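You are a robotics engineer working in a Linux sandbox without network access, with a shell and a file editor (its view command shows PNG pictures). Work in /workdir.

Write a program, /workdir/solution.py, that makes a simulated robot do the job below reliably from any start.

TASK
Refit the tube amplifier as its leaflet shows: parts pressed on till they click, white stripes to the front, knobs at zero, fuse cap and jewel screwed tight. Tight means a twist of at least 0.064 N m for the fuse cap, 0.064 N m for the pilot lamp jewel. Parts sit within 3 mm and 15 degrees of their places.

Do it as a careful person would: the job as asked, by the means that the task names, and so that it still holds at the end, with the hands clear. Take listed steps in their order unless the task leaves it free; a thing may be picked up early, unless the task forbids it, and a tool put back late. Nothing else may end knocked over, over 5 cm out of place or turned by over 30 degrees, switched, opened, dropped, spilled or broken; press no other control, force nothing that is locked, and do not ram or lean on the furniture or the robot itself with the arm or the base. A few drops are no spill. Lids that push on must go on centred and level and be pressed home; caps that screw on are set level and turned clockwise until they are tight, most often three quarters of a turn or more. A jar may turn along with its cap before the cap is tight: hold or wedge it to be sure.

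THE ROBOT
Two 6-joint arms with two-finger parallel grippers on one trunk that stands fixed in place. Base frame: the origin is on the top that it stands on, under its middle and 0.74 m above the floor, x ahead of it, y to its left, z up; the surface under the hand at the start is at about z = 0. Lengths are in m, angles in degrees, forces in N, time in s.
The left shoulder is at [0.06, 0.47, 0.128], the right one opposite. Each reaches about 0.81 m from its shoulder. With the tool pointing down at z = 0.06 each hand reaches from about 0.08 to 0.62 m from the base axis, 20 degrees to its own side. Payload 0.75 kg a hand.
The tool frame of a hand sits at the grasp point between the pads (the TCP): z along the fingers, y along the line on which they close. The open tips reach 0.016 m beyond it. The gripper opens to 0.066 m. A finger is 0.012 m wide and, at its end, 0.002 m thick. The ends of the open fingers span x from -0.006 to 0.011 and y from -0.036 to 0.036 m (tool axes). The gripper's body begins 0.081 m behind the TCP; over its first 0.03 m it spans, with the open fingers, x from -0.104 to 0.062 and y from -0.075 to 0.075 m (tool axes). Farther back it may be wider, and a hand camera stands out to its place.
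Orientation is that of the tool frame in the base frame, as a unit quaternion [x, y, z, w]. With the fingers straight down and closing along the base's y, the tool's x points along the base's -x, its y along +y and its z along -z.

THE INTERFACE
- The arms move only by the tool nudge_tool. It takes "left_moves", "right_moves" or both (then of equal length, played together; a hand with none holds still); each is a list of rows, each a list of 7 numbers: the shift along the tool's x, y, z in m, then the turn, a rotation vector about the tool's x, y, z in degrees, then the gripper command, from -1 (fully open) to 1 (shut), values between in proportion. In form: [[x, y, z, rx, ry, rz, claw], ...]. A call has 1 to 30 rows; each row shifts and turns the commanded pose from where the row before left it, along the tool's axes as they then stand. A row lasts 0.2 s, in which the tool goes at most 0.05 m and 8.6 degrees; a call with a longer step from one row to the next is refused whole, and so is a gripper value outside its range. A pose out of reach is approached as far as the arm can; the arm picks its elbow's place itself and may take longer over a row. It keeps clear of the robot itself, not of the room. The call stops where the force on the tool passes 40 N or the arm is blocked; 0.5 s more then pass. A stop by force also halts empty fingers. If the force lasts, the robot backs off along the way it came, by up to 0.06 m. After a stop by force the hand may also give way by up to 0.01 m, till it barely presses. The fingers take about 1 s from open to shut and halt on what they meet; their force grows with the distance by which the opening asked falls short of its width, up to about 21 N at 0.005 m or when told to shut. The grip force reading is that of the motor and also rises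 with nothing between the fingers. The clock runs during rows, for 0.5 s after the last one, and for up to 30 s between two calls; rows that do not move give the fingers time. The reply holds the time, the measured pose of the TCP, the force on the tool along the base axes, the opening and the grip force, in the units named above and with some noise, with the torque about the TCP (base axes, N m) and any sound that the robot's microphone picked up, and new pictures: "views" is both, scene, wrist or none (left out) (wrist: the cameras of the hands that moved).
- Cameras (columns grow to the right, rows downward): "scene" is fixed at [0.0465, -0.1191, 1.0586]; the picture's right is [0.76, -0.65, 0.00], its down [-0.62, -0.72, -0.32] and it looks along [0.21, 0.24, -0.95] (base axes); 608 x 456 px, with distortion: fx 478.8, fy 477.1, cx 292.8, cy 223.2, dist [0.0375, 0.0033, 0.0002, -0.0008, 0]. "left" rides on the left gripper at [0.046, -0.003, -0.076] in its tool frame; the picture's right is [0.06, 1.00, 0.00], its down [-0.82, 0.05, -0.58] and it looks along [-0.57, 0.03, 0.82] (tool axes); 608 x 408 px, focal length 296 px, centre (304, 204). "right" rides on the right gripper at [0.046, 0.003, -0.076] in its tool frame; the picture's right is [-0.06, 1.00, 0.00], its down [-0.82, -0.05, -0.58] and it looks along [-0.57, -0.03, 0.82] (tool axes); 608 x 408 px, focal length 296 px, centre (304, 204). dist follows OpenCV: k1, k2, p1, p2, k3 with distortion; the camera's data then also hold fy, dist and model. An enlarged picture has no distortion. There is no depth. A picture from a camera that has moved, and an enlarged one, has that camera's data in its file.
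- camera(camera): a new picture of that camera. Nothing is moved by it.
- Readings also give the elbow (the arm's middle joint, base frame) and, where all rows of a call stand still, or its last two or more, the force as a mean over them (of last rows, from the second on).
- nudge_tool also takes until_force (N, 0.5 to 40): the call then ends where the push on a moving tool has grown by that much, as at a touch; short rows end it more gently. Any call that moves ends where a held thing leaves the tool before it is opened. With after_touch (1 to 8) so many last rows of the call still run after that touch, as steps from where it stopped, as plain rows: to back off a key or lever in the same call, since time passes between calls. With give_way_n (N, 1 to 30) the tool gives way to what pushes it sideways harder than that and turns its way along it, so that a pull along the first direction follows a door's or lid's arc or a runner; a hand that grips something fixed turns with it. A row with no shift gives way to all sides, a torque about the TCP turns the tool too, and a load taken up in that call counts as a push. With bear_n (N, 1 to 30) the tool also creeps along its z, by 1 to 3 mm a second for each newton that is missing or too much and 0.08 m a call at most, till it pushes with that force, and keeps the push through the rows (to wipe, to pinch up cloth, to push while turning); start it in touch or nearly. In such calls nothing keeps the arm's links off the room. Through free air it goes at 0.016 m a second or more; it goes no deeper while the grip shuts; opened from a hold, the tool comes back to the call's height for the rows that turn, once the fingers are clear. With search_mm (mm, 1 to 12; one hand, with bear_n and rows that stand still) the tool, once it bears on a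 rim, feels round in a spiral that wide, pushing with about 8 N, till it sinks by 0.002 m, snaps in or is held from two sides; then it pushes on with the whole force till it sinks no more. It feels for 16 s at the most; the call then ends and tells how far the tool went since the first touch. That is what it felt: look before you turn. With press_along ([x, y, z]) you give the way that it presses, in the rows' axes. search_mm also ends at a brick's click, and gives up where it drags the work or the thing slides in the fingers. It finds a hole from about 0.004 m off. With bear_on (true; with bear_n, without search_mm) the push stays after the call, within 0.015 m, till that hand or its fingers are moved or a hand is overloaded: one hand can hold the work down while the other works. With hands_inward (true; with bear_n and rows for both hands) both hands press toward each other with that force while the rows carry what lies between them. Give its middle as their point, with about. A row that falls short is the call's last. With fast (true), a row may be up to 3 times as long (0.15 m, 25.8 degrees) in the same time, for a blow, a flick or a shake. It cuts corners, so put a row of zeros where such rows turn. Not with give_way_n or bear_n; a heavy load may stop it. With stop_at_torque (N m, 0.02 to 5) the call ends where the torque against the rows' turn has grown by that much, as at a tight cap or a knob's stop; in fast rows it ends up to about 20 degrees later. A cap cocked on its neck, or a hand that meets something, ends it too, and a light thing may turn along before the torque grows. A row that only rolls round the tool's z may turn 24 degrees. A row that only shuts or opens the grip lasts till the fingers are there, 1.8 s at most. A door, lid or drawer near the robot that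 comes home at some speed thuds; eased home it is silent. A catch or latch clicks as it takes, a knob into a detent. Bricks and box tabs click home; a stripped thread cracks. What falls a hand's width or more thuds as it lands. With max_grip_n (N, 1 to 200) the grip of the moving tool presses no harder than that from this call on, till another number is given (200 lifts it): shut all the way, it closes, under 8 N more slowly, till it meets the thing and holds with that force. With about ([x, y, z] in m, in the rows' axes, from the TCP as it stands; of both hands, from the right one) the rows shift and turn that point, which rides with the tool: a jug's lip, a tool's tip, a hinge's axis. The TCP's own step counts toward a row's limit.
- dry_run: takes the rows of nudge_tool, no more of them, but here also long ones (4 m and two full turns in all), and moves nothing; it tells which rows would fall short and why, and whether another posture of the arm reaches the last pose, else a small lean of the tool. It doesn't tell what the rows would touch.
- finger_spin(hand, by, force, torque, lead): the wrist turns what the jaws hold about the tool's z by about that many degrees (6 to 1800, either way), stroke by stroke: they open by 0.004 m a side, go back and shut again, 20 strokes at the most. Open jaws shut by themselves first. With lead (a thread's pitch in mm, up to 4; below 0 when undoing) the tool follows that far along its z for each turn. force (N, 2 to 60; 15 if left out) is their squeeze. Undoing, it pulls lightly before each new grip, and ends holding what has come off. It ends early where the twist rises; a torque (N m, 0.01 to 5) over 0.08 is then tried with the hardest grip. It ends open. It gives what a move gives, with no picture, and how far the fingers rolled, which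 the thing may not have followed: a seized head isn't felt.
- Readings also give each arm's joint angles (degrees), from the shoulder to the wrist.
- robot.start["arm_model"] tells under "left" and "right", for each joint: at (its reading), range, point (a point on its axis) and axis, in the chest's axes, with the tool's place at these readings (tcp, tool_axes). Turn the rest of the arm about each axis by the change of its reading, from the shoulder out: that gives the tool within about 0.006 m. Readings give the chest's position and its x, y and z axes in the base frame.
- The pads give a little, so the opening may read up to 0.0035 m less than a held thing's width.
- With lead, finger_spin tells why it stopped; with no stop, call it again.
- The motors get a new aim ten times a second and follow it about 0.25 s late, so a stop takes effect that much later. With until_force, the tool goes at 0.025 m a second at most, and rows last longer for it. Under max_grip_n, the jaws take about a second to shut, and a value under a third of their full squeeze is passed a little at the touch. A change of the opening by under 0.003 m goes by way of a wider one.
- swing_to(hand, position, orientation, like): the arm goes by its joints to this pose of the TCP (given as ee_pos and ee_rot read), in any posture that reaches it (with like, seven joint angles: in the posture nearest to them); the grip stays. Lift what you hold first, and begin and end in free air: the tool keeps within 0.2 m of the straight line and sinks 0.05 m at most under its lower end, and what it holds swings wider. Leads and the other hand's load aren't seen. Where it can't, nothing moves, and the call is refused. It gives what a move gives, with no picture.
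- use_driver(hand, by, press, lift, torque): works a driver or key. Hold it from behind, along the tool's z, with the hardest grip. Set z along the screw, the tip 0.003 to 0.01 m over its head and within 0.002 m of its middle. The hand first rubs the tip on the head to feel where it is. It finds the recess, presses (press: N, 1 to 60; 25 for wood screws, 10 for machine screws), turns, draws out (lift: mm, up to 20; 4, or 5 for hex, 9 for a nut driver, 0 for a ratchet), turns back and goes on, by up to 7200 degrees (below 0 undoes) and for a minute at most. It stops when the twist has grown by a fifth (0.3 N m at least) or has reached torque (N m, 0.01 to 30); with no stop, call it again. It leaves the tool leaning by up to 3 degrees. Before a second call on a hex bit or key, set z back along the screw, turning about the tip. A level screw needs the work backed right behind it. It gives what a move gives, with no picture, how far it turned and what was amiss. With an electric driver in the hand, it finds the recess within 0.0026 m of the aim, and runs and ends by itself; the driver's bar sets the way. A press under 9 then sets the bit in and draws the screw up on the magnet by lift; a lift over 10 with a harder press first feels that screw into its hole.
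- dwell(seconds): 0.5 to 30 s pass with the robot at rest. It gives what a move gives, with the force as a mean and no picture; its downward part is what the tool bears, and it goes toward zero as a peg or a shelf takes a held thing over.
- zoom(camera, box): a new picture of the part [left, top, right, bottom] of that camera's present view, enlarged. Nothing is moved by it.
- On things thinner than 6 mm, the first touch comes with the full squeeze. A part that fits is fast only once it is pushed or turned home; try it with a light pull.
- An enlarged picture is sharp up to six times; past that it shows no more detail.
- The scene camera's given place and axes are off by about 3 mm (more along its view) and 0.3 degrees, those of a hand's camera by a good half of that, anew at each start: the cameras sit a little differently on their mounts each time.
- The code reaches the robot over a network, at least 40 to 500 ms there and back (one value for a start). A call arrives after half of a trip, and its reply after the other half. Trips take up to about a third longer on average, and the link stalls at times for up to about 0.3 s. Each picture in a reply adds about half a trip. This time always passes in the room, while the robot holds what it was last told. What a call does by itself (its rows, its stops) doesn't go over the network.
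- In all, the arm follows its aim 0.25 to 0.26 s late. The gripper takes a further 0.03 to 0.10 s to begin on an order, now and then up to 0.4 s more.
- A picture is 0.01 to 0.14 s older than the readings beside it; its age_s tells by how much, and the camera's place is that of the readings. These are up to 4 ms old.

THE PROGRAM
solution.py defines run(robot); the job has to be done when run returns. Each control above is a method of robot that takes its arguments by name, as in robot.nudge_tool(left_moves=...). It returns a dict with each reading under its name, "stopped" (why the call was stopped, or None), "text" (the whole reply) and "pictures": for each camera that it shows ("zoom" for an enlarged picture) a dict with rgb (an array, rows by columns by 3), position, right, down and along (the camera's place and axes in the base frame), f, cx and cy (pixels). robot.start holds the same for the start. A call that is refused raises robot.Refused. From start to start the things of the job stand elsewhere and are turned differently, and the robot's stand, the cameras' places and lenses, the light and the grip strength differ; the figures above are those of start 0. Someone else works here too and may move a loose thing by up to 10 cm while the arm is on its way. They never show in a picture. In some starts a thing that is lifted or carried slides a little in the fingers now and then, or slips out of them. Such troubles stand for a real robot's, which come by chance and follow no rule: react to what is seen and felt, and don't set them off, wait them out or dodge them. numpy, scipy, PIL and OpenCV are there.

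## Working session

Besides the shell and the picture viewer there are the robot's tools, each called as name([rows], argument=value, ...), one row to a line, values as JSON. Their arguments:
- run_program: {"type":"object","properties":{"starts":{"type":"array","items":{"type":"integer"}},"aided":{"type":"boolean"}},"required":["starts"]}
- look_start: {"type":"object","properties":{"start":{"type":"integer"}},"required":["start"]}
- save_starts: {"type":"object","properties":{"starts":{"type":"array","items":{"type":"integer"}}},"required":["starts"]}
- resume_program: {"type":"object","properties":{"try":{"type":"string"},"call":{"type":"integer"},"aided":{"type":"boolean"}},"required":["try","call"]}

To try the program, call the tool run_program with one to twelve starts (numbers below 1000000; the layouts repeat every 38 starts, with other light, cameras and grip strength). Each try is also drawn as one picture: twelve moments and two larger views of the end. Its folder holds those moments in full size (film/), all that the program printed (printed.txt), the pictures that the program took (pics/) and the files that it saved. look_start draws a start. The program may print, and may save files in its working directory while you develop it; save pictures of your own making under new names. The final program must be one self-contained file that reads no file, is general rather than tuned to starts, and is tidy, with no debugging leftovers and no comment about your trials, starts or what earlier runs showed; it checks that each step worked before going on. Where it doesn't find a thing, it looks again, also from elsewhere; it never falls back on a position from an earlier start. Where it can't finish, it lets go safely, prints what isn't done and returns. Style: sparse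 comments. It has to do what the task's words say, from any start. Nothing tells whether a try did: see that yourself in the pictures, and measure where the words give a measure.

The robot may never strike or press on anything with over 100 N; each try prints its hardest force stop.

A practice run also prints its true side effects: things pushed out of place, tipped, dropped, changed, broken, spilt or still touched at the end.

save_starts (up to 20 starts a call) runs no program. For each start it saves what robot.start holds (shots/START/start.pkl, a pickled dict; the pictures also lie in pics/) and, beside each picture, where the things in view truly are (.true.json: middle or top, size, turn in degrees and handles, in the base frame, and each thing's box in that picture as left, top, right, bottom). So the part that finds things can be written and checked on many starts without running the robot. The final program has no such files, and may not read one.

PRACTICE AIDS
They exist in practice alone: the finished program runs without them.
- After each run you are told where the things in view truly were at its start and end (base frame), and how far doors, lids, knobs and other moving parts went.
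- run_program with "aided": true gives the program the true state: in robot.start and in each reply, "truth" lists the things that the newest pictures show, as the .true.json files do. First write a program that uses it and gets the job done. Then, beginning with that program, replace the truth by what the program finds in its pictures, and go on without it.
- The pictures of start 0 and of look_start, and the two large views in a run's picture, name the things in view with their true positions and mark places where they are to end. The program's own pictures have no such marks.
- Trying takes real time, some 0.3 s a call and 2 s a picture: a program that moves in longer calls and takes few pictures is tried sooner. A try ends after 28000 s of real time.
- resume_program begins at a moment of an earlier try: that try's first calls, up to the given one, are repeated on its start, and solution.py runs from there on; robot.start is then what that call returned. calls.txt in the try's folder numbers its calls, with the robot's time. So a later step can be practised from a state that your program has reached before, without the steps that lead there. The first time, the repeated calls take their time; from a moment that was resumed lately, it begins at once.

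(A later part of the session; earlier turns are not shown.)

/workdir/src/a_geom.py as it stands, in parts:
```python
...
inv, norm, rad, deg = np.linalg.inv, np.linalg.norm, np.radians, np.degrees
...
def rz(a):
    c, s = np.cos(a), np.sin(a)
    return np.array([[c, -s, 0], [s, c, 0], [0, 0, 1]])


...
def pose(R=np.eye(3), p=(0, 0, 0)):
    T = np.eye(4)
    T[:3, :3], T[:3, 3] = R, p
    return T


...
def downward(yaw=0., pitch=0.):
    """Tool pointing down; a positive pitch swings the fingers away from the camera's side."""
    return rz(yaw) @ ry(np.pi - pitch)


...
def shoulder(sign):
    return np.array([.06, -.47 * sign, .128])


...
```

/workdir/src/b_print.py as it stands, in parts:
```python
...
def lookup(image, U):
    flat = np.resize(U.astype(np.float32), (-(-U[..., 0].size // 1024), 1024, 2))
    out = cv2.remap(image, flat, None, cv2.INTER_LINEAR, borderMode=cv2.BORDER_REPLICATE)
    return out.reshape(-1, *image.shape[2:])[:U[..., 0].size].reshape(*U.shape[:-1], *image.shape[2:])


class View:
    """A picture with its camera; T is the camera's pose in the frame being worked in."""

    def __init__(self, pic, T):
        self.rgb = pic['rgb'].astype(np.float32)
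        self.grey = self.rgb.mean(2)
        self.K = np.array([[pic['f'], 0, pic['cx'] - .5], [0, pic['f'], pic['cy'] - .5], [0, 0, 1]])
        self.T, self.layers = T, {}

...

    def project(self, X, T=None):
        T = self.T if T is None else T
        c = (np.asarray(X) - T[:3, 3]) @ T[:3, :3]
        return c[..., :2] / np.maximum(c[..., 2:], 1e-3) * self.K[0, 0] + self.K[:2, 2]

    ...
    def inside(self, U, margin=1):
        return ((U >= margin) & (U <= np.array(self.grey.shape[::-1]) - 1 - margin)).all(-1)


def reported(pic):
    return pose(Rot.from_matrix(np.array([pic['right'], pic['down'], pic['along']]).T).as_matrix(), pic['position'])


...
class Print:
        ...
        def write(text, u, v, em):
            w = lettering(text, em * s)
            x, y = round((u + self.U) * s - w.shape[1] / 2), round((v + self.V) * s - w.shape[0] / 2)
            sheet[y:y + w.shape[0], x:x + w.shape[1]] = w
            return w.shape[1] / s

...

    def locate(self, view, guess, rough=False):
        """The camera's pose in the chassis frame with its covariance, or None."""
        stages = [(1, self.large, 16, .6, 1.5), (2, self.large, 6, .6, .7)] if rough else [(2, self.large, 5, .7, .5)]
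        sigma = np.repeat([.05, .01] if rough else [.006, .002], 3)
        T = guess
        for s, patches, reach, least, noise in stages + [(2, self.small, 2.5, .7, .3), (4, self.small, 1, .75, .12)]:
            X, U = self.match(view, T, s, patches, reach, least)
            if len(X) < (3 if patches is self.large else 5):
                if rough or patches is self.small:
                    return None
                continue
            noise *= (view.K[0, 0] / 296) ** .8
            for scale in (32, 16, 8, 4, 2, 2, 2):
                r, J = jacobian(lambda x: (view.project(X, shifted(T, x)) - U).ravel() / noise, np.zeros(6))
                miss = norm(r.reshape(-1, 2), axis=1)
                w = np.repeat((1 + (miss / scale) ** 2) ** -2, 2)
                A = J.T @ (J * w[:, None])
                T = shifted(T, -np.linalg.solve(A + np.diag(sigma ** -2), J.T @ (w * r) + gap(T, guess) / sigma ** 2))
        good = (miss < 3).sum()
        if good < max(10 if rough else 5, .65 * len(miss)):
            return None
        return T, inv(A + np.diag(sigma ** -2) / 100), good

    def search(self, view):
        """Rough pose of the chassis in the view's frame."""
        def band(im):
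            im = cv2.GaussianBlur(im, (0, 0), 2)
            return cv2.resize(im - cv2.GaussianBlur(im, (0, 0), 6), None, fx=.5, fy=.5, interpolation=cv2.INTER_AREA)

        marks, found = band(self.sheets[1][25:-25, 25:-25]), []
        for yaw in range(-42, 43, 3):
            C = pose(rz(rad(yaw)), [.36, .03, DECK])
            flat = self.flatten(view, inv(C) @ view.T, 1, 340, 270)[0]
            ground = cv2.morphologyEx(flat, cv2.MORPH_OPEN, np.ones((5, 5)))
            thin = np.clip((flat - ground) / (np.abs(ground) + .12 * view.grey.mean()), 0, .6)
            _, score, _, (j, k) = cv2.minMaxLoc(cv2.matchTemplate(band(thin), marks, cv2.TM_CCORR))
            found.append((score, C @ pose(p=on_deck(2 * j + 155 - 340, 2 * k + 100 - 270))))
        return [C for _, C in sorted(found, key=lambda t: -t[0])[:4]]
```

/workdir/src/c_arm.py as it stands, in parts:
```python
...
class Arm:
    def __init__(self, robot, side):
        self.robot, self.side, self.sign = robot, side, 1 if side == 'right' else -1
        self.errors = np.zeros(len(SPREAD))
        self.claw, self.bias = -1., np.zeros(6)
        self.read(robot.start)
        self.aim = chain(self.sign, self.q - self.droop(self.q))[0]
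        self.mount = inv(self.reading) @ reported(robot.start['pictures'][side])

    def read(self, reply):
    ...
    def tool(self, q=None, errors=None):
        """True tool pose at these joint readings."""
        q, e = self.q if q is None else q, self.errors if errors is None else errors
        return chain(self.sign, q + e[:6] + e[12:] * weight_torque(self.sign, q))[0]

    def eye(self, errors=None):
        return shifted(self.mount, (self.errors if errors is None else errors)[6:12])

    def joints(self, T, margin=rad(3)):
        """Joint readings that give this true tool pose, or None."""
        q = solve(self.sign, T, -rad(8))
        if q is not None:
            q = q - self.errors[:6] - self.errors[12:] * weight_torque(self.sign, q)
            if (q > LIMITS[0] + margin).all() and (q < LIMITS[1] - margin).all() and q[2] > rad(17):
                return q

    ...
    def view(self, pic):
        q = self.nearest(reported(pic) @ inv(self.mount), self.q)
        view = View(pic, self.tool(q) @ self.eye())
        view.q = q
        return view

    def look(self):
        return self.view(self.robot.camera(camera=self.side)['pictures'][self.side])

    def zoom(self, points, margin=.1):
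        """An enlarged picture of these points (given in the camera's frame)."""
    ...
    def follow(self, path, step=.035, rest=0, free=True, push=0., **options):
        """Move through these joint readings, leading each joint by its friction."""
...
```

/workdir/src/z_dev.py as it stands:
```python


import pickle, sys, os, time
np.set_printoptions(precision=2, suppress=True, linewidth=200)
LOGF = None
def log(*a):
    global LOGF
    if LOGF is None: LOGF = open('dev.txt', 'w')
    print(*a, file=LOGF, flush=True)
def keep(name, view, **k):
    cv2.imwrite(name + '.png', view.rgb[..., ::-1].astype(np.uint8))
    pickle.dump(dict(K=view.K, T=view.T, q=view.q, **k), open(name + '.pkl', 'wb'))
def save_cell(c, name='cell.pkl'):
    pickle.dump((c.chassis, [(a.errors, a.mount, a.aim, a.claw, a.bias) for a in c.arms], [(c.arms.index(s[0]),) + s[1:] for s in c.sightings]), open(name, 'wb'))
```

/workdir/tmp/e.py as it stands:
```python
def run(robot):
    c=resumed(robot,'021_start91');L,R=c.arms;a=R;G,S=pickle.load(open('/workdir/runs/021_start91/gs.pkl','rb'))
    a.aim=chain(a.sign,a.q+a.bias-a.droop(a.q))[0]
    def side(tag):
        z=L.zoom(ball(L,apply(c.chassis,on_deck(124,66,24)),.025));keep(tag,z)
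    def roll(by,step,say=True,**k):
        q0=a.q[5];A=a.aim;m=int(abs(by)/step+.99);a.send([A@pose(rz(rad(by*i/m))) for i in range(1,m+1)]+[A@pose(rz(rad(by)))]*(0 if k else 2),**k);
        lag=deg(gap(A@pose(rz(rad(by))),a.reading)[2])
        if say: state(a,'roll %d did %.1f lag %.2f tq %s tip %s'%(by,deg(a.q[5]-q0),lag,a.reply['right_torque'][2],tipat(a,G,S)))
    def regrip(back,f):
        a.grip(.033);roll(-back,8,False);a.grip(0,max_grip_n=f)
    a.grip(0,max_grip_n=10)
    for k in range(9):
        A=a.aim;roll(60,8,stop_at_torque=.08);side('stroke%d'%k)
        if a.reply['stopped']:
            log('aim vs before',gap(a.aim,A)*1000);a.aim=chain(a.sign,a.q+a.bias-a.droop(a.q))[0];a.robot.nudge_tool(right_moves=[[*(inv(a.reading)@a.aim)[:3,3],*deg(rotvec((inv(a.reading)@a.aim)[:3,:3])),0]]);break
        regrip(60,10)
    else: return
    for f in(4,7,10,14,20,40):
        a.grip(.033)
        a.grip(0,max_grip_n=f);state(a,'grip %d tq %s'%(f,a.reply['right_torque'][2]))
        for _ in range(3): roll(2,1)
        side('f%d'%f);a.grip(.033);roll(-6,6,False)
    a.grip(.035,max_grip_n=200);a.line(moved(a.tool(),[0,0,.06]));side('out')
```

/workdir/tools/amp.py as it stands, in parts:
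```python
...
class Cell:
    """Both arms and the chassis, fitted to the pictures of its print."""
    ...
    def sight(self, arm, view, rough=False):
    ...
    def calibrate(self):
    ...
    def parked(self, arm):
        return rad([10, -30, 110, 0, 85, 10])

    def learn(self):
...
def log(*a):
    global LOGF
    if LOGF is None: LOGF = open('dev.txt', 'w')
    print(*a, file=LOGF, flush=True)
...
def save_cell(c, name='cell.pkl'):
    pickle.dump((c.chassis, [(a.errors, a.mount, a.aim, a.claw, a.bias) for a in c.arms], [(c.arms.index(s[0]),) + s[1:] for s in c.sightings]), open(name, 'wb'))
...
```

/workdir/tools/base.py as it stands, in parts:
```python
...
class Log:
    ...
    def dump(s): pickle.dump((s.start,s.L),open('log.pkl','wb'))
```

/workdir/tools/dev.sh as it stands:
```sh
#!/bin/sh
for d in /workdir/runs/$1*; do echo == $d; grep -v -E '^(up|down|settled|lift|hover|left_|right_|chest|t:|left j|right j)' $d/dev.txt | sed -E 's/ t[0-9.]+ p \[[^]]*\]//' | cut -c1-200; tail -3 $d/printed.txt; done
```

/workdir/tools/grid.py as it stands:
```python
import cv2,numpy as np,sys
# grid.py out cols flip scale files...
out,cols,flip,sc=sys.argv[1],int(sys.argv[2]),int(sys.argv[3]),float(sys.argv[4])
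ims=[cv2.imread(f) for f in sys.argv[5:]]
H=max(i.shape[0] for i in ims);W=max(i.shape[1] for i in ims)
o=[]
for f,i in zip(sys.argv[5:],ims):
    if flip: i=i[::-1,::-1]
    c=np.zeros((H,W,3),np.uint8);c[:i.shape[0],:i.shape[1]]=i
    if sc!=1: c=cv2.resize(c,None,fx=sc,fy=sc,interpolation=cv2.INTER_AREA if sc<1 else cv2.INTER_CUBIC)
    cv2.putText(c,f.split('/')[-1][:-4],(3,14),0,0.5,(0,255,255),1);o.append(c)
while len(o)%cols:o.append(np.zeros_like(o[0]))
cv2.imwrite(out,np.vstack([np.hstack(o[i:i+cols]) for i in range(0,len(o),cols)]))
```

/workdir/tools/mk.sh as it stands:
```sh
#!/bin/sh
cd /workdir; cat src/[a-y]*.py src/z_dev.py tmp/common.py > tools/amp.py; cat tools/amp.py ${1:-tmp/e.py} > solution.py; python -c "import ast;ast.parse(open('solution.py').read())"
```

View /workdir/tmp/a.png

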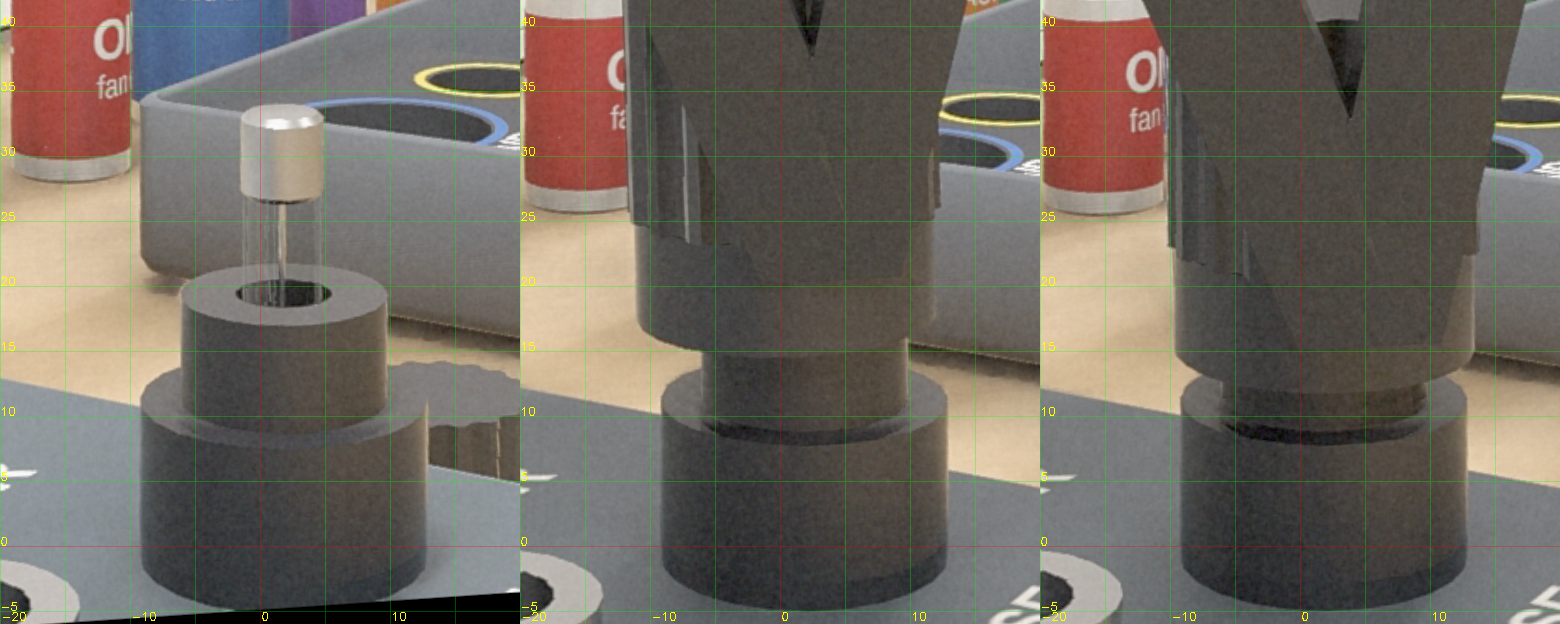

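resume_program(try="runs/021_start91", call=179)

```text
start 91: the program ran to its end; ended at 403 s after 49 calls; force stops 0; side effects: amp fuse cap is still touched; picture: runs/022_start91/film.png
truly, at the start (base frame, m): power tube middle [0.457, 0.383, 0.057], turned -70.0 degrees; power tube middle [0.403, 0.277, 0.057], turned -125.0 degrees; rectifier tube middle [0.457, 0.277, 0.052], turned -40.0 degrees; filter capacitor middle [0.2, 0.337, 0.038], turned -40.0 degrees; filter capacitor middle [0.137, 0.345, 0.038], turned -157.0 degrees; preamp tube middle [0.403, 0.33, 0.042], turned -90.0 degrees; tube shield middle [0.489, -0.135, 0.032], turned -67.0 degrees; preamp tube middle [0.349, 0.383, 0.042], turned -50.0 degrees; tube shield middle [0.485, 0.179, 0.032], turned -162.0 degrees; preamp tube middle [0.349, 0.277, 0.042], turned -10.0 degrees; tube shield middle [0.518, -0.063, 0.032], turned -58.0 degrees; amplifier knob middle [0.137, -0.058, 0.01], turned -145.0 degrees; amplifier knob middle [0.239, -0.114, 0.01], turned -75.0 degrees; amplifier knob middle [0.29, -0.117, 0.01], turned -92.0 degrees; amplifier knob middle [0.211, -0.186, 0.01], turned -119.0 degrees; amplifier knob middle [0.425, -0.15, 0.01], turned -94.0 degrees
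truly, at the end (base frame, m): power tube middle [0.457, 0.383, 0.057], turned -70.0 degrees; power tube middle [0.403, 0.277, 0.057], turned -125.0 degrees; rectifier tube middle [0.457, 0.277, 0.052], turned -40.0 degrees; filter capacitor middle [0.2, 0.337, 0.038], turned -40.0 degrees; preamp tube middle [0.403, 0.33, 0.042], turned -90.0 degrees; tube shield middle [0.489, -0.135, 0.032], turned -67.0 degrees; preamp tube middle [0.349, 0.383, 0.042], turned -50.0 degrees; tube shield middle [0.485, 0.179, 0.032], turned -162.0 degrees; preamp tube middle [0.349, 0.277, 0.042], turned -10.0 degrees; tube shield middle [0.518, -0.063, 0.032], turned -58.0 degrees; amplifier knob middle [0.137, -0.058, 0.01], turned -145.0 degrees; amplifier knob middle [0.239, -0.114, 0.01], turned -75.0 degrees; amplifier knob middle [0.29, -0.117, 0.01], turned -92.0 degrees; amplifier knob middle [0.211, -0.186, 0.01], turned -119.0 degrees; amplifier knob middle [0.425, -0.15, 0.01], turned -94.0 degrees; fuse cap middle [0.273, -0.06, 0.083], turned 98.0 degrees
```

```bash
cd /workdir && tools/dev.sh 022; cd runs;  python ../tools/grid.py /workdir/tmp/g.png 4 1 0.6 022_start91/stroke?.png 022_start91/f[0-9]*.png 022_start91/out.png
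```

```text
== /workdir/runs/022_start91
roll 60 did 59.5 lag -0.56 tq -0.02 tip [-1.94 -1.77 -7.53]  F [-1.9 -2.6  0.1] w21.8 8.8  
roll 60 did 59.4 lag -0.59 tq 0.04 tip [-2.48 -1.58 -7.44]  F [-0.2 -3.4 -0.8] w23.3 8.4  
roll 60 did 59.4 lag -0.82 tq 0.0 tip [-2.98 -1.15 -6.91]  F [-0.4 -3.5  0. ] w23.5 8.4  
roll 60 did 59.4 lag -0.75 tq 0.01 tip [-3.32 -1.13 -6.62]  F [-2.1 -2.6  0.3] w21.8 8.4  
roll 60 did 60.0 lag -0.01 tq -0.03 tip [-1.63 -1.99 -6.88]  F [ 0.4 -0.6  2.3] w22.3 8.5  
roll 60 did 59.5 lag -0.57 tq 0.02 tip [-3.51 -1.12 -6.72]  F [-0.9 -2.2  0.4] w23.5 8.5  
roll 60 did 59.6 lag -0.59 tq 0.04 tip [-2.63 -1.44 -6.19]  F [-0.5 -1.   2. ] w23.3 8.4  
roll 60 did 59.6 lag -0.37 tq 0.01 tip [-2.72 -1.3  -6.26]  F [-1.3 -2.6  3.4] w21.8 8.7  
roll 60 did 59.8 lag -0.45 tq -0.01 tip [-2.56 -1.45 -6.26]  F [-0.5 -4.1  1. ] w23.0 8.4  [ WARN:0@0.044] global loadsave.cpp:275 findDecoder imread_('022_start91/f[0-9]*.png'): can't open/read file: check file path/integrity
[ WARN:0@0.044] global loadsave.cpp:275 findDecoder imread_('022_start91/out.png'): can't open/read file: check file path/integrity
Traceback (most recent call last):
  File "/workdir/runs/../tools/grid.py", line 5, in <module>
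    H=max(i.shape[0] for i in ims);W=max(i.shape[1] for i in ims)
  File "/workdir/runs/../tools/grid.py", line 5, in <genexpr>
    H=max(i.shape[0] for i in ims);W=max(i.shape[1] for i in ims)
          ^^^^^^^
AttributeError: 'NoneType' object has no attribute 'shape'
```

View /workdir/tmp/g.png

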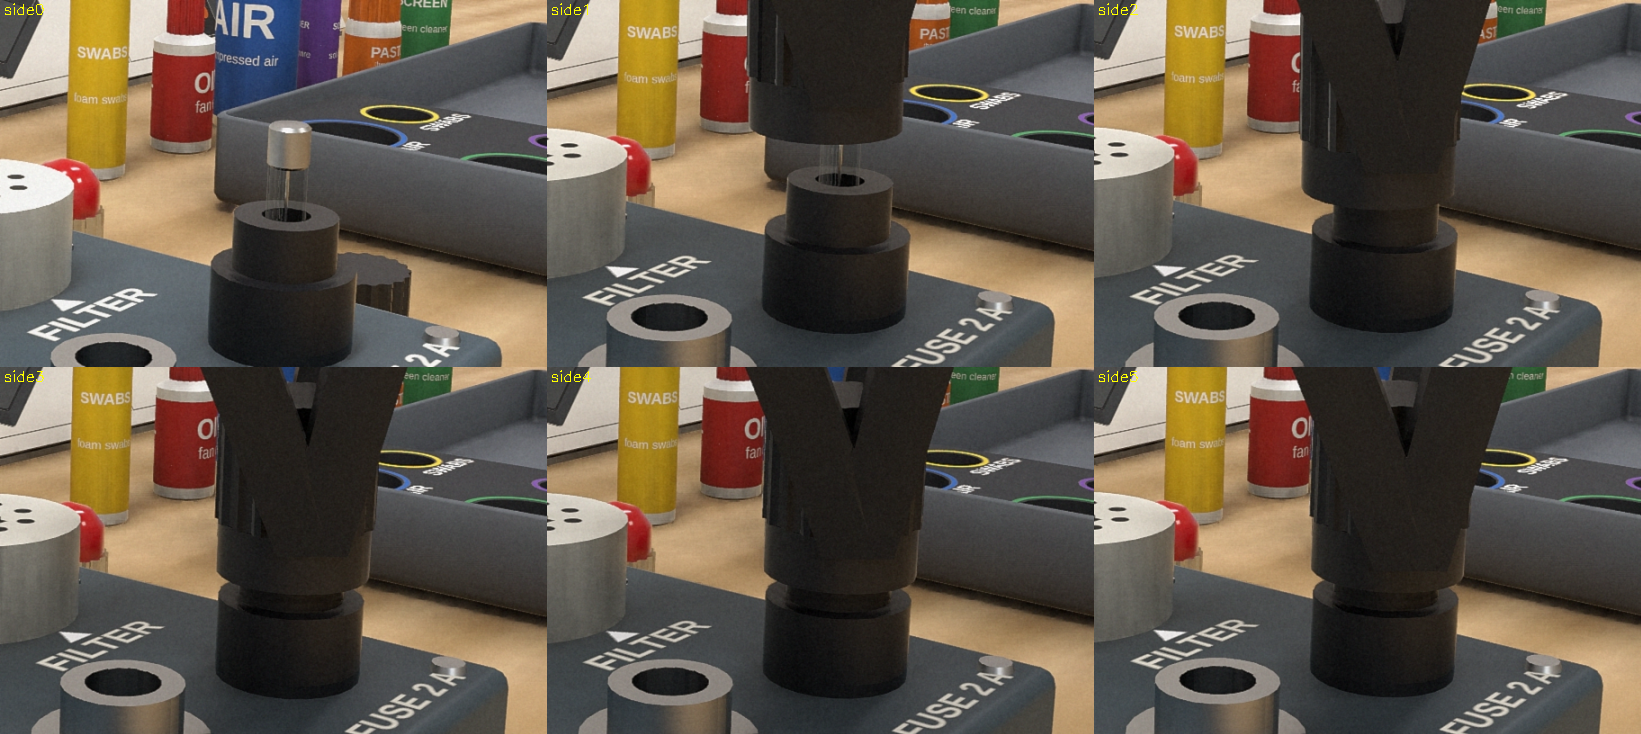

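```bash
cd /workdir && tail -2 runs/022_start91/calls.txt && sed -i 's/    a.grip(0,max_grip_n=10)$/    a.claw=0;regrip(60,10)/' tmp/e.py && tools/mk.sh
```

```text
227 400.7 s nudge_tool
228 402.4 s nudge_tool
```

resume_program(try="runs/022_start91", call=224)

```text
start 91: the program ran to its end; ended at 489 s after 51 calls; force stops 0; side effects: amp fuse cap is still touched; picture: runs/023_start91/film.png
truly, at the start (base frame, m): power tube middle [0.457, 0.383, 0.057], turned -70.0 degrees; power tube middle [0.403, 0.277, 0.057], turned -125.0 degrees; rectifier tube middle [0.457, 0.277, 0.052], turned -40.0 degrees; filter capacitor middle [0.2, 0.337, 0.038], turned -40.0 degrees; filter capacitor middle [0.137, 0.345, 0.038], turned -157.0 degrees; preamp tube middle [0.403, 0.33, 0.042], turned -90.0 degrees; tube shield middle [0.489, -0.135, 0.032], turned -67.0 degrees; preamp tube middle [0.349, 0.383, 0.042], turned -50.0 degrees; tube shield middle [0.485, 0.179, 0.032], turned -162.0 degrees; preamp tube middle [0.349, 0.277, 0.042], turned -10.0 degrees; tube shield middle [0.518, -0.063, 0.032], turned -58.0 degrees; amplifier knob middle [0.137, -0.058, 0.01], turned -145.0 degrees; amplifier knob middle [0.239, -0.114, 0.01], turned -75.0 degrees; amplifier knob middle [0.29, -0.117, 0.01], turned -92.0 degrees; amplifier knob middle [0.211, -0.186, 0.01], turned -119.0 degrees; amplifier knob middle [0.425, -0.15, 0.01], turned -94.0 degrees
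truly, at the end (base frame, m): power tube middle [0.457, 0.383, 0.057], turned -70.0 degrees; power tube middle [0.403, 0.277, 0.057], turned -125.0 degrees; rectifier tube middle [0.457, 0.277, 0.052], turned -40.0 degrees; filter capacitor middle [0.2, 0.337, 0.038], turned -40.0 degrees; preamp tube middle [0.403, 0.33, 0.042], turned -90.0 degrees; tube shield middle [0.489, -0.135, 0.032], turned -67.0 degrees; preamp tube middle [0.349, 0.383, 0.042], turned -50.0 degrees; tube shield middle [0.485, 0.179, 0.032], turned -162.0 degrees; preamp tube middle [0.349, 0.277, 0.042], turned -10.0 degrees; tube shield middle [0.518, -0.063, 0.032], turned -58.0 degrees; amplifier knob middle [0.137, -0.058, 0.01], turned -145.0 degrees; amplifier knob middle [0.239, -0.114, 0.01], turned -75.0 degrees; amplifier knob middle [0.29, -0.117, 0.01], turned -92.0 degrees; amplifier knob middle [0.211, -0.186, 0.01], turned -119.0 degrees; amplifier knob middle [0.425, -0.15, 0.01], turned -94.0 degrees; fuse cap middle [0.273, -0.06, 0.081], turned -59.0 degrees
```

```bash
cd /workdir && tools/dev.sh 023; tail -7 runs/022_start91/calls.txt
```

```text
== /workdir/runs/023_start91
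roll 60 did 59.4 lag -0.18 tq 0.06 tip [-2.65 -1.37 -6.45]  F [-1.6 -4.4 -0.5] w23.5 8.8  
roll 60 did 59.7 lag -0.01 tq -0.02 tip [-2.96 -1.46 -6.29]  F [-1.5 -2.8  0. ] w22.1 7.9  
roll 60 did 59.5 lag 0.08 tq 0.06 tip [-1.3  -2.05 -6.23]  F [ 0.1 -1.6  2.7] w21.8 7.6  
roll 60 did 59.5 lag -0.28 tq -0.01 tip [-3.03 -1.21 -5.67]  F [-1.3 -3.7  0.6] w23.3 8.4  
roll 60 did 59.8 lag 0.13 tq 0.0 tip [-2.04 -1.63 -6.02]  F [-1.3 -4.   3.6] w23.5 8.3  
roll 60 did 59.4 lag -0.25 tq 0.02 tip [-3.5 -1.  -6.1]  F [-0.9 -2.1 -0.2] w21.8 8.3  
roll 60 did 60.2 lag 0.55 tq 0.01 tip [-2.14 -1.51 -5.92]  F [-1.  -1.3  2.8] w22.6 8.1  
roll 60 did 59.3 lag -0.27 tq 0.01 tip [-2.75 -1.34 -6.28]  F [-1.6 -3.5 -0.6] w23.5 8.1  
roll 60 did 59.6 lag -0.01 tq 0.06 tip [-2.94 -1.11 -5.93]  F [-2.2 -3.2 -0.1] w23.0 9.2  
222 391.6 s nudge_tool
223 393.4 s nudge_tool
224 395.9 s nudge_tool
225 396.2 s zoom
226 397.8 s nudge_tool
227 400.7 s nudge_tool
228 402.4 s nudge_tool
```

```bash
cd /workdir/runs; python ../tools/grid.py /workdir/tmp/g.png 3 1 0.8 022_start91/stroke{0,4,8}.png 023_start91/stroke{0,4,8}.png
```

```text
(no output)
```

View /workdir/tmp/g.png

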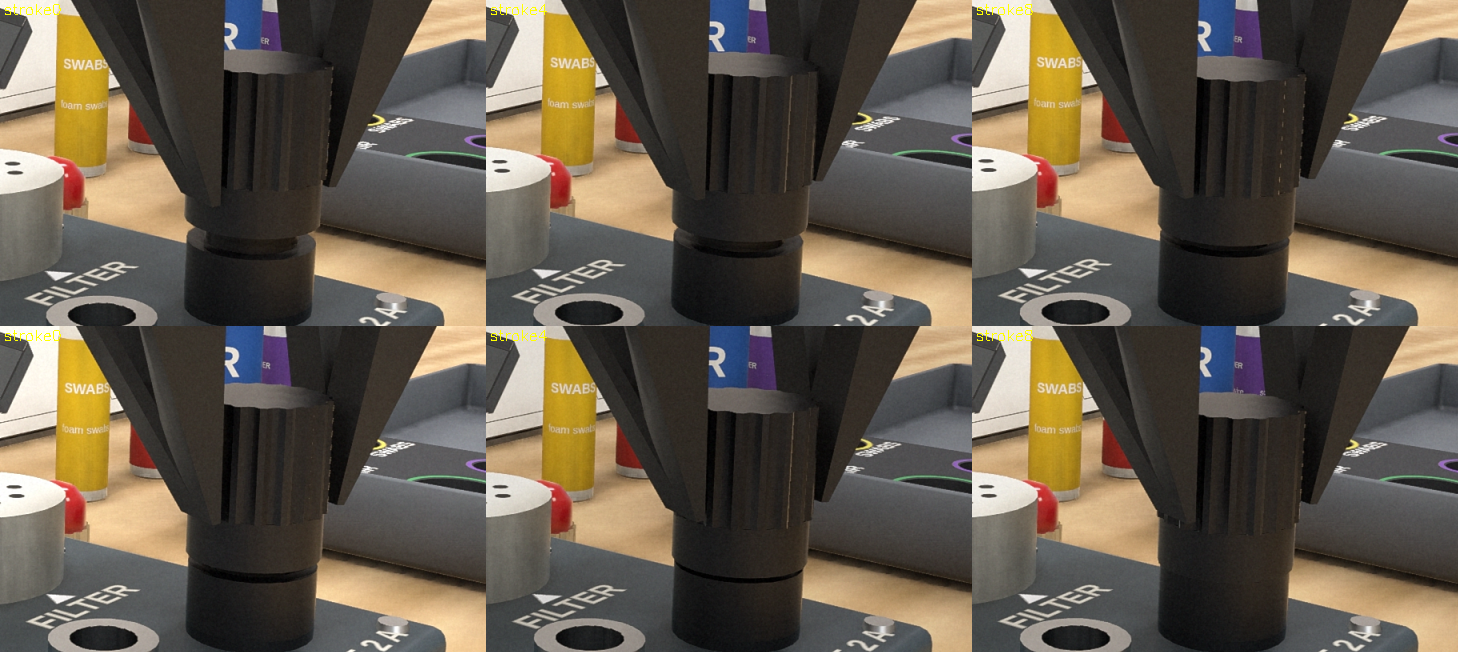

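```bash
cd /workdir && tail -6 runs/023_start91/calls.txt
```

```text
270 479.6 s nudge_tool
271 482.1 s nudge_tool
272 482.5 s zoom
273 484.1 s nudge_tool
274 487.0 s nudge_tool
275 488.9 s nudge_tool
```

resume_program(try="runs/023_start91", call=271)

```text
start 91: the program ran to its end; ended at 570 s after 60 calls; force stops 0; side effects: none; picture: runs/024_start91/film.png
truly, at the start (base frame, m): power tube middle [0.457, 0.383, 0.057], turned -70.0 degrees; power tube middle [0.403, 0.277, 0.057], turned -125.0 degrees; rectifier tube middle [0.457, 0.277, 0.052], turned -40.0 degrees; filter capacitor middle [0.2, 0.337, 0.038], turned -40.0 degrees; filter capacitor middle [0.137, 0.345, 0.038], turned -157.0 degrees; preamp tube middle [0.403, 0.33, 0.042], turned -90.0 degrees; tube shield middle [0.489, -0.135, 0.032], turned -67.0 degrees; preamp tube middle [0.349, 0.383, 0.042], turned -50.0 degrees; tube shield middle [0.485, 0.179, 0.032], turned -162.0 degrees; preamp tube middle [0.349, 0.277, 0.042], turned -10.0 degrees; tube shield middle [0.518, -0.063, 0.032], turned -58.0 degrees; amplifier knob middle [0.137, -0.058, 0.01], turned -145.0 degrees; amplifier knob middle [0.239, -0.114, 0.01], turned -75.0 degrees; amplifier knob middle [0.29, -0.117, 0.01], turned -92.0 degrees; amplifier knob middle [0.211, -0.186, 0.01], turned -119.0 degrees; amplifier knob middle [0.425, -0.15, 0.01], turned -94.0 degrees
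truly, at the end (base frame, m): power tube middle [0.457, 0.383, 0.057], turned -70.0 degrees; power tube middle [0.403, 0.277, 0.057], turned -125.0 degrees; rectifier tube middle [0.457, 0.277, 0.052], turned -40.0 degrees; filter capacitor middle [0.2, 0.337, 0.038], turned -40.0 degrees; preamp tube middle [0.403, 0.33, 0.042], turned -90.0 degrees; tube shield middle [0.489, -0.135, 0.032], turned -67.0 degrees; preamp tube middle [0.349, 0.383, 0.042], turned -50.0 degrees; tube shield middle [0.485, 0.179, 0.032], turned -162.0 degrees; preamp tube middle [0.349, 0.277, 0.042], turned -10.0 degrees; tube shield middle [0.518, -0.063, 0.032], turned -58.0 degrees; amplifier knob middle [0.137, -0.058, 0.01], turned -145.0 degrees; amplifier knob middle [0.239, -0.114, 0.01], turned -75.0 degrees; amplifier knob middle [0.29, -0.117, 0.01], turned -92.0 degrees; amplifier knob middle [0.211, -0.186, 0.01], turned -119.0 degrees; amplifier knob middle [0.425, -0.15, 0.01], turned -94.0 degrees; fuse cap middle [0.273, -0.06, 0.081], turned -110.0 degrees
```

```bash
cd /workdir; tools/dev.sh 024
```

```text
== /workdir/runs/024_start91
roll 60 did 43.8 lag -15.56 tq -0.12 tip [-2.28 -1.37 -5.99]  F [ 0.1 -0.3 -0.2] w21.8 9.4 stopped in row 7 (right hand): the torque grew by the amount asked; the commanded pose is now the measured on
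aim vs before [ -31.31  -12.58 -774.98   -0.42   -2.15  -10.45]
grip 4 tq 0.0  F [-1.1 -2.3 -1.1] w22.1 3.5  
roll 2 did 1.1 lag -1.62 tq 0.03 tip [-1.67 -1.26 -3.  ]  F [-1.  -1.8 -0.7] w22.1 3.4  
roll 2 did 2.0 lag -1.65 tq 0.06 tip [-1.38 -1.38 -3.  ]  F [ 0.5 -1.5  0.3] w22.3 4.5  
roll 2 did 2.1 lag -1.56 tq 0.12 tip [-1.28 -1.55 -2.97]  F [ 1.4 -1.7 -1.3] w22.3 4.2  
grip 7 tq 0.02  F [-0.5 -2.8 -0.2] w23.0 6.5  
roll 2 did 1.4 lag -1.36 tq 0.12 tip [-0.71 -1.34 -1.76]  F [-0.6 -2.6 -0.5] w23.0 6.6  
roll 2 did 2.0 lag -1.38 tq 0.08 tip [-0.47 -1.53 -1.81]  F [-0.8 -2.3 -0.4] w23.0 6.5  
roll 2 did 2.1 lag -1.14 tq 0.06 tip [-0.15 -1.62 -1.57]  F [-1.1 -3.9 -0.6] w23.0 6.1  
grip 10 tq 0.03  F [-0.3 -1.5  0.9] w23.0 7.8  
roll 2 did 1.2 lag -1.49 tq 0.09 tip [-0.43 -1.51 -0.44]  F [-0.6 -1.8 -0.5] w23.0 7.6  
roll 2 did 2.0 lag -1.52 tq 0.1 tip [-0.1  -1.58 -0.42]  F [-1.  -3.9  0.8] w23.0 7.8  
roll 2 did 2.0 lag -1.58 tq 0.1 tip [ 0.09 -1.64 -0.36]  F [ 1.5 -1.1 -0.1] w23.0 7.8  
grip 14 tq -0.02  F [ 0.8 -1.5  0.1] w23.0 11.6  
roll 2 did 0.9 lag -1.85 tq 0.13 tip [-0.89 -1.26  0.52]  F [ 0.  -1.5  0.4] w23.0 11.7  
roll 2 did 2.1 lag -1.77 tq 0.13 tip [-0.87 -1.43  0.48]  F [-0.6 -1.2  0.2] w23.0 11.5  
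roll 2 did 1.9 lag -1.91 tq 0.09 tip [-0.71 -1.55  0.64]  F [ 0.2 -3.2  0.9] w23.0 11.9  
grip 20 tq 0.05  F [-0.1 -2.8  1.2] w22.8 17.5  
roll 2 did 0.6 lag -2.01 tq 0.08 tip [-0.68 -1.12  1.13]  F [-0.3 -1.5  2.1] w22.8 17.7  
roll 2 did 2.0 lag -1.96 tq 0.11 tip [-0.8  -1.26  1.17]  F [-0.4 -3.3  1.5] w22.8 17.7  
roll 2 did 2.2 lag -1.80 tq 0.14 tip [-0.81 -1.32  1.13]  F [-0.9 -3.5  1.1] w22.8 17.9  
grip 40 tq -0.02  F [-1.7 -4.7  0.4] w22.6 30.2  
roll 2 did 0.6 lag -2.08 tq 0.17 tip [-1.37 -1.13  2.03]  F [-1.5 -3.9  3.3] w22.6 29.8  
roll 2 did 1.7 lag -2.49 tq 0.2 tip [-1.25 -1.29  2.1 ]  F [-1.  -3.2  3.1] w22.6 29.7  
roll 2 did 1.6 lag -2.79 tq 0.23 tip [-1.1  -1.39  2.08]  F [-1.3 -4.6  1. ] w22.6 30.0  
```

```bash
cd /workdir
python - <<'EOF'
s=open('src/b_print.py').read()
old=s[s.index("    def __init__(self, pic, T):"):s.index("    def project(self, X, T=None):")]
new='''    def __init__(self, pic, T, q=None):
        self.rgb, self.T, self.q = np.ascontiguousarray(pic['rgb'], np.uint8), T, q
        self.K = np.array([[pic['f'], 0, pic['cx'] - .5], [0, pic['f'], pic['cy'] - .5], [0, 0, 1]])
        self.floor = np.float32(.08 * np.percentile(self.grey[::4, ::4], 85) + 1)

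    @property
    def grey(self):
        return cv2.transform(self.rgb.astype(np.float32), np.full((1, 3), 1 / 3))

    @lru_cache(12)
    def layer(self, level):
        return cv2.GaussianBlur(cv2.log(self.rgb + self.floor), (0, 0), 2 ** (level / 2))

    def sample(self, U, blur):
        """Logarithm of the colour at these pixels."""
        return lookup(self.layer(round(2 * np.log2(max(blur, .6)))), U)

'''
s=s.replace(old,new).replace("np.array(self.grey.shape[::-1]) - 1 - margin","np.array(self.rgb.shape[1::-1]) - 1 - margin")
s=s.replace("def locate(self, view, guess, rough=False):","def locate(self, view, guess, rough=False, doubt=None):").replace("sigma = np.repeat([.05, .01] if rough else [.006, .002], 3)","sigma = np.repeat(doubt or ([.05, .01] if rough else [.006, .002]), 3)")
s=s.replace("marks, found = band(self.sheets[1][25:-25, 25:-25]), []","marks, found, light = band(self.sheets[1][25:-25, 25:-25]), [], view.grey.mean()").replace(".12 * view.grey.mean()), 0",".12 * light), 0")
open('src/b_print.py','w').write(s)
s=open('src/a_geom.py').read()
open('src/a_geom.py','w').write("from functools import lru_cache\n\n"+s)
s=open('src/c_arm.py').read()
s=s.replace('''        view = View(pic, self.tool(q) @ self.eye())
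        view.q = q
        return view
''','''        return View(pic, self.tool(q) @ self.eye(), q)
''')
open('src/c_arm.py','w').write(s)
EOF
cat > tmp/e.py <<'EOF'
def run(robot):
    t0=time.process_time();c=Cell(robot);V=[];sight=c.sight
    def spy(arm,view,rough=False):
        T=sight(arm,view,rough);V.append((arm,view,'learn' if rough else 'ring',T is not None));return T
    c.sight=spy
    c.learn();log('learn',len(c.sightings),c.chassis[:2,3],deg(np.arctan2(c.chassis[1,0],c.chassis[0,0])),time.process_time()-t0)
    for a in c.arms:
        for i,(r,z,p,azs) in enumerate([(.17,.25,0,(0,45,90)),(.3,.23,0,(85,55,25,-5)),(.42,.23,10,(-5,20,45,70)),(.52,.25,25,(65,45,25,5))]):
            for az in azs:
                yaw=rad(az)*a.sign;q=a.joints(pose(downward(yaw,rad(p)),shoulder(a.sign)*[1,1,0]+rz(yaw)@[r,0,z]))
                if q is None: log('no reach',a.side,r,az);continue
                ok=a.follow([q],rest=3)
                if not ok: log('stopped',a.side,r,az,a.reply['stopped'])
                c.sight(a,a.look())
        a.follow([c.parked(a)])
    c.calibrate();log('all',len(c.sightings),time.process_time()-t0)
    for a in c.arms: a.follow([rad([-50,-45,105,0,85,0])])
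    out=[dict(rgb=cv2.imencode('.png',v.rgb)[1],K=v.K,T=a.tool(v.q)@a.eye(),q=v.q,side=a.side,tag=tag,pnp=ok) for a,v,tag,ok in V]
    pic=robot.start['pictures']['scene'];sc=View(pic,reported(pic));W,H=pic['rgb'].shape[1::-1]
    def tile(lo,size,tag):
        z=robot.zoom(camera='scene',box=[int(lo[0]),int(lo[1]),int(lo[0]+size[0]),int(lo[1]+size[1])])['pictures']['zoom'];v=View(z,reported(z))
        out.append(dict(rgb=cv2.imencode('.png',v.rgb)[1],K=v.K,T=v.T,q=None,side='scene',tag=tag,pnp=False))
    size=np.array([W,H])/3.;tile(np.clip(sc.project(c.chassis[:3,3])-size/2,0,[W,H]-size),size,'deck')
    size=np.array([W,H])/2.6
    for i in range(3):
        for j in range(3): tile(([W,H]-size)*[i/2,j/2],size,'tile')
    pickle.dump(dict(chassis=c.chassis,views=out,errors=[a.errors for a in c.arms],mounts=[a.mount for a in c.arms]),open('survey.pkl','wb'));save_cell(c)
    import resource;log('mem',resource.getrusage(0).ru_maxrss/1000,time.process_time()-t0)
EOF
tools/mk.sh; df -h /workdir | tail -1; du -sh runs
```

```text
/dev/vda        252G  2.3G   79G   3% /
556M	runs
```

run_program(starts=[1,13,16,23])

```text
start 1: the program ran to its end; ended at 207 s after 110 calls; force stops 0; side effects: none; picture: runs/025_start1/film.png
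truly, at the start (base frame, m): cartridge fuse middle [0.315, 0.166, 0.02], turned 89.0 degrees; power tube middle [0.479, 0.269, 0.057], turned -71.0 degrees; power tube middle [0.423, 0.164, 0.057], turned -126.0 degrees; rectifier tube middle [0.477, 0.163, 0.052], turned -41.0 degrees; filter capacitor middle [0.137, 0.195, 0.038], turned 134.0 degrees; filter capacitor middle [0.264, 0.391, 0.038], turned -9.0 degrees; preamp tube middle [0.424, 0.217, 0.042], turned -91.0 degrees; tube shield middle [0.453, -0.285, 0.032], turned 81.0 degrees; preamp tube middle [0.371, 0.271, 0.042], turned -51.0 degrees; tube shield middle [0.648, -0.258, 0.032], turned 99.0 degrees; preamp tube middle [0.369, 0.165, 0.042], turned -11.0 degrees; tube shield middle [0.507, -0.089, 0.032], turned -129.0 degrees; amplifier knob middle [0.181, -0.169, 0.01], turned 109.0 degrees; amplifier knob middle [0.254, -0.256, 0.01], turned -90.0 degrees; amplifier knob middle [0.326, -0.23, 0.01], turned -117.0 degrees; amplifier knob middle [0.254, -0.303, 0.01], turned -127.0 degrees
truly, at the end (base frame, m): power tube middle [0.479, 0.269, 0.057], turned -71.0 degrees; power tube middle [0.423, 0.164, 0.057], turned -126.0 degrees; rectifier tube middle [0.477, 0.163, 0.052], turned -41.0 degrees; filter capacitor middle [0.137, 0.195, 0.038], turned 134.0 degrees; filter capacitor middle [0.264, 0.391, 0.038], turned -9.0 degrees; preamp tube middle [0.424, 0.217, 0.042], turned -91.0 degrees; tube shield middle [0.453, -0.285, 0.032], turned 81.0 degrees; preamp tube middle [0.371, 0.271, 0.042], turned -51.0 degrees; tube shield middle [0.648, -0.258, 0.032], turned 99.0 degrees; preamp tube middle [0.369, 0.165, 0.042], turned -11.0 degrees; tube shield middle [0.507, -0.089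, 0.032], turned -129.0 degrees; amplifier knob middle [0.181, -0.169, 0.01], turned 109.0 degrees; amplifier knob middle [0.254, -0.256, 0.01], turned -90.0 degrees; amplifier knob middle [0.326, -0.23, 0.01], turned -117.0 degrees; amplifier knob middle [0.254, -0.303, 0.01], turned -127.0 degrees; amplifier knob middle [0.335, -0.275, 0.01], turned -87.0 degrees

start 13: the program ran to its end; ended at 165 s after 110 calls; force stops 0; side effects: none; picture: runs/025_start13/film.png
truly, at the start (base frame, m): cartridge fuse middle [0.33, 0.209, 0.02], turned 92.0 degrees; power tube middle [0.488, 0.321, 0.057], turned -68.0 degrees; power tube middle [0.438, 0.213, 0.057], turned -123.0 degrees; rectifier tube middle [0.492, 0.215, 0.052], turned -38.0 degrees; filter capacitor middle [0.49, 0.268, 0.044], turned -103.0 degrees; filter capacitor middle [0.326, 0.42, 0.038], turned 112.0 degrees; preamp tube middle [0.436, 0.266, 0.042], turned -88.0 degrees; tube shield middle [0.159, -0.121, 0.032], turned -17.0 degrees; preamp tube middle [0.38, 0.317, 0.042], turned -48.0 degrees; tube shield middle [0.487, -0.16, 0.032], turned -116.0 degrees; preamp tube middle [0.384, 0.211, 0.042], turned -8.0 degrees; tube shield middle [0.556, -0.182, 0.032], turned -21.0 degrees; amplifier knob middle [0.253, -0.2, 0.01], turned -153.0 degrees; amplifier knob middle [0.187, -0.193, 0.01], turned -94.0 degrees; amplifier knob middle [0.298, -0.176, 0.01], turned -99.0 degrees; amplifier knob middle [0.302, -0.23, 0.01], turned -110.0 degrees
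truly, at the end (base frame, m): power tube middle [0.488, 0.321, 0.057], turned -68.0 degrees; power tube middle [0.438, 0.213, 0.057], turned -123.0 degrees; rectifier tube middle [0.492, 0.215, 0.052], turned -38.0 degrees; filter capacitor middle [0.49, 0.268, 0.044], turned -103.0 degrees; filter capacitor middle [0.326, 0.42, 0.038], turned 112.0 degrees; preamp tube middle [0.436, 0.266, 0.042], turned -88.0 degrees; tube shield middle [0.159, -0.121, 0.032], turned -17.0 degrees; preamp tube middle [0.38, 0.317, 0.042], turned -48.0 degrees; tube shield middle [0.487, -0.16, 0.032], turned -116.0 degrees; preamp tube middle [0.384, 0.211, 0.042], turned -8.0 degrees; tube shield middle [0.556, -0.182, 0.032], turned -21.0 degrees; amplifier knob middle [0.253, -0.2, 0.01], turned -153.0 degrees; amplifier knob middle [0.187, -0.193, 0.01], turned -94.0 degrees; amplifier knob middle [0.298, -0.176, 0.01], turned -99.0 degrees; amplifier knob middle [0.302, -0.23, 0.01], turned -110.0 degrees; amplifier knob middle [0.402, -0.202, 0.01], turned -72.0 degrees

start 16: the program ran to its end; ended at 156 s after 110 calls; force stops 0; side effects: none; picture: runs/025_start16/film.png
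truly, at the start (base frame, m): power tube middle [0.457, 0.414, 0.057], turned -56.0 degrees; power tube middle [0.429, 0.299, 0.057], turned -111.0 degrees; rectifier tube middle [0.482, 0.311, 0.052], turned -26.0 degrees; filter capacitor middle [0.193, 0.086, 0.038], turned 143.0 degrees; filter capacitor middle [0.223, 0.369, 0.017], turned 104.0 degrees; preamp tube middle [0.417, 0.35, 0.042], turned -76.0 degrees; tube shield middle [0.205, -0.084, 0.032], turned -151.0 degrees; preamp tube middle [0.352, 0.389, 0.042], turned -36.0 degrees; tube shield middle [0.477, 0.092, 0.032], turned 117.0 degrees; preamp tube middle [0.377, 0.286, 0.042], turned 4.0 degrees; tube shield middle [0.605, -0.119, 0.032], turned -27.0 degrees; amplifier knob middle [0.185, -0.021, 0.01], turned -104.0 degrees; amplifier knob middle [0.21, -0.183, 0.01], turned -73.0 degrees; amplifier knob middle [0.316, -0.134, 0.01], turned -30.0 degrees; amplifier knob middle [0.437, -0.125, 0.01], turned 91.0 degrees; amplifier knob middle [0.501, -0.087, 0.01], turned -103.0 degrees
truly, at the end (base frame, m): power tube middle [0.457, 0.414, 0.057], turned -56.0 degrees; power tube middle [0.429, 0.299, 0.057], turned -111.0 degrees; rectifier tube middle [0.482, 0.311, 0.052], turned -26.0 degrees; filter capacitor middle [0.193, 0.086, 0.038], turned 143.0 degrees; filter capacitor middle [0.223, 0.369, 0.017], turned 104.0 degrees; preamp tube middle [0.417, 0.35, 0.042], turned -76.0 degrees; tube shield middle [0.205, -0.084, 0.032], turned -151.0 degrees; preamp tube middle [0.352, 0.389, 0.042], turned -36.0 degrees; tube shield middle [0.477, 0.092, 0.032], turned 117.0 degrees; preamp tube middle [0.377, 0.286, 0.042], turned 4.0 degrees; tube shield middle [0.605, -0.119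, 0.032], turned -27.0 degrees; amplifier knob middle [0.185, -0.021, 0.01], turned -104.0 degrees; amplifier knob middle [0.21, -0.183, 0.01], turned -73.0 degrees; amplifier knob middle [0.316, -0.134, 0.01], turned -30.0 degrees; amplifier knob middle [0.437, -0.125, 0.01], turned 91.0 degrees; amplifier knob middle [0.501, -0.087, 0.01], turned -103.0 degrees

start 23: the program ran to its end; ended at 160 s after 110 calls; force stops 0; side effects: none; picture: runs/025_start23/film.png
truly, at the start (base frame, m): cartridge fuse middle [0.3, 0.234, 0.02], turned 93.0 degrees; power tube middle [0.456, 0.349, 0.057], turned -67.0 degrees; power tube middle [0.408, 0.24, 0.057], turned -122.0 degrees; rectifier tube middle [0.462, 0.244, 0.052], turned -37.0 degrees; filter capacitor middle [0.483, 0.065, 0.038], turned 60.0 degrees; filter capacitor middle [0.305, 0.446, 0.038], turned -73.0 degrees; preamp tube middle [0.405, 0.293, 0.042], turned -87.0 degrees; tube shield middle [0.438, -0.25, 0.032], turned -35.0 degrees; preamp tube middle [0.348, 0.343, 0.042], turned -47.0 degrees; tube shield middle [0.506, -0.193, 0.032], turned -13.0 degrees; preamp tube middle [0.354, 0.237, 0.042], turned -7.0 degrees; tube shield middle [0.498, -0.104, 0.032], turned -5.0 degrees; amplifier knob middle [0.149, -0.13, 0.01], turned 91.0 degrees; amplifier knob middle [0.233, -0.258, 0.01], turned -50.0 degrees; amplifier knob middle [0.211, -0.112, 0.01], turned -31.0 degrees; amplifier knob middle [0.248, -0.193, 0.01], turned -106.0 degrees
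truly, at the end (base frame, m): power tube middle [0.456, 0.349, 0.057], turned -67.0 degrees; power tube middle [0.408, 0.24, 0.057], turned -122.0 degrees; rectifier tube middle [0.462, 0.244, 0.052], turned -37.0 degrees; filter capacitor middle [0.483, 0.065, 0.038], turned 60.0 degrees; filter capacitor middle [0.305, 0.446, 0.038], turned -73.0 degrees; preamp tube middle [0.405, 0.293, 0.042], turned -87.0 degrees; tube shield middle [0.438, -0.25, 0.032], turned -35.0 degrees; preamp tube middle [0.348, 0.343, 0.042], turned -47.0 degrees; tube shield middle [0.506, -0.193, 0.032], turned -13.0 degrees; preamp tube middle [0.354, 0.237, 0.042], turned -7.0 degrees; tube shield middle [0.498, -0.104, 0.032], turned -5.0 degrees; amplifier knob middle [0.149, -0.13, 0.01], turned 91.0 degrees; amplifier knob middle [0.233, -0.258, 0.01], turned -50.0 degrees; amplifier knob middle [0.211, -0.112, 0.01], turned -31.0 degrees; amplifier knob middle [0.248, -0.193, 0.01], turned -106.0 degrees; amplifier knob middle [0.341, -0.178, 0.01], turned -88.0 degrees
```

```bash
cd /workdir; tools/dev.sh 025
```

```text
== /workdir/runs/025_start1
learn 16 [ 0.34 -0.04] 0.3054035835289203 6.376418954999999
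all 31 8.005804523
mem 180.688 8.589997348
== /workdir/runs/025_start13
learn 16 [0.34 0.02] -0.25608287039930283 6.330795369
all 32 7.94491526
mem 177.892 8.560762686
== /workdir/runs/025_start16
learn 16 [0.34 0.06] -0.39378122076224104 6.287059233
all 29 7.873054970999999
mem 176.128 8.461457626000001
== /workdir/runs/025_start23
learn 16 [0.34 0.02] -0.7640826974676157 6.261429295
all 31 7.853217809
mem 178.712 8.423342765
```

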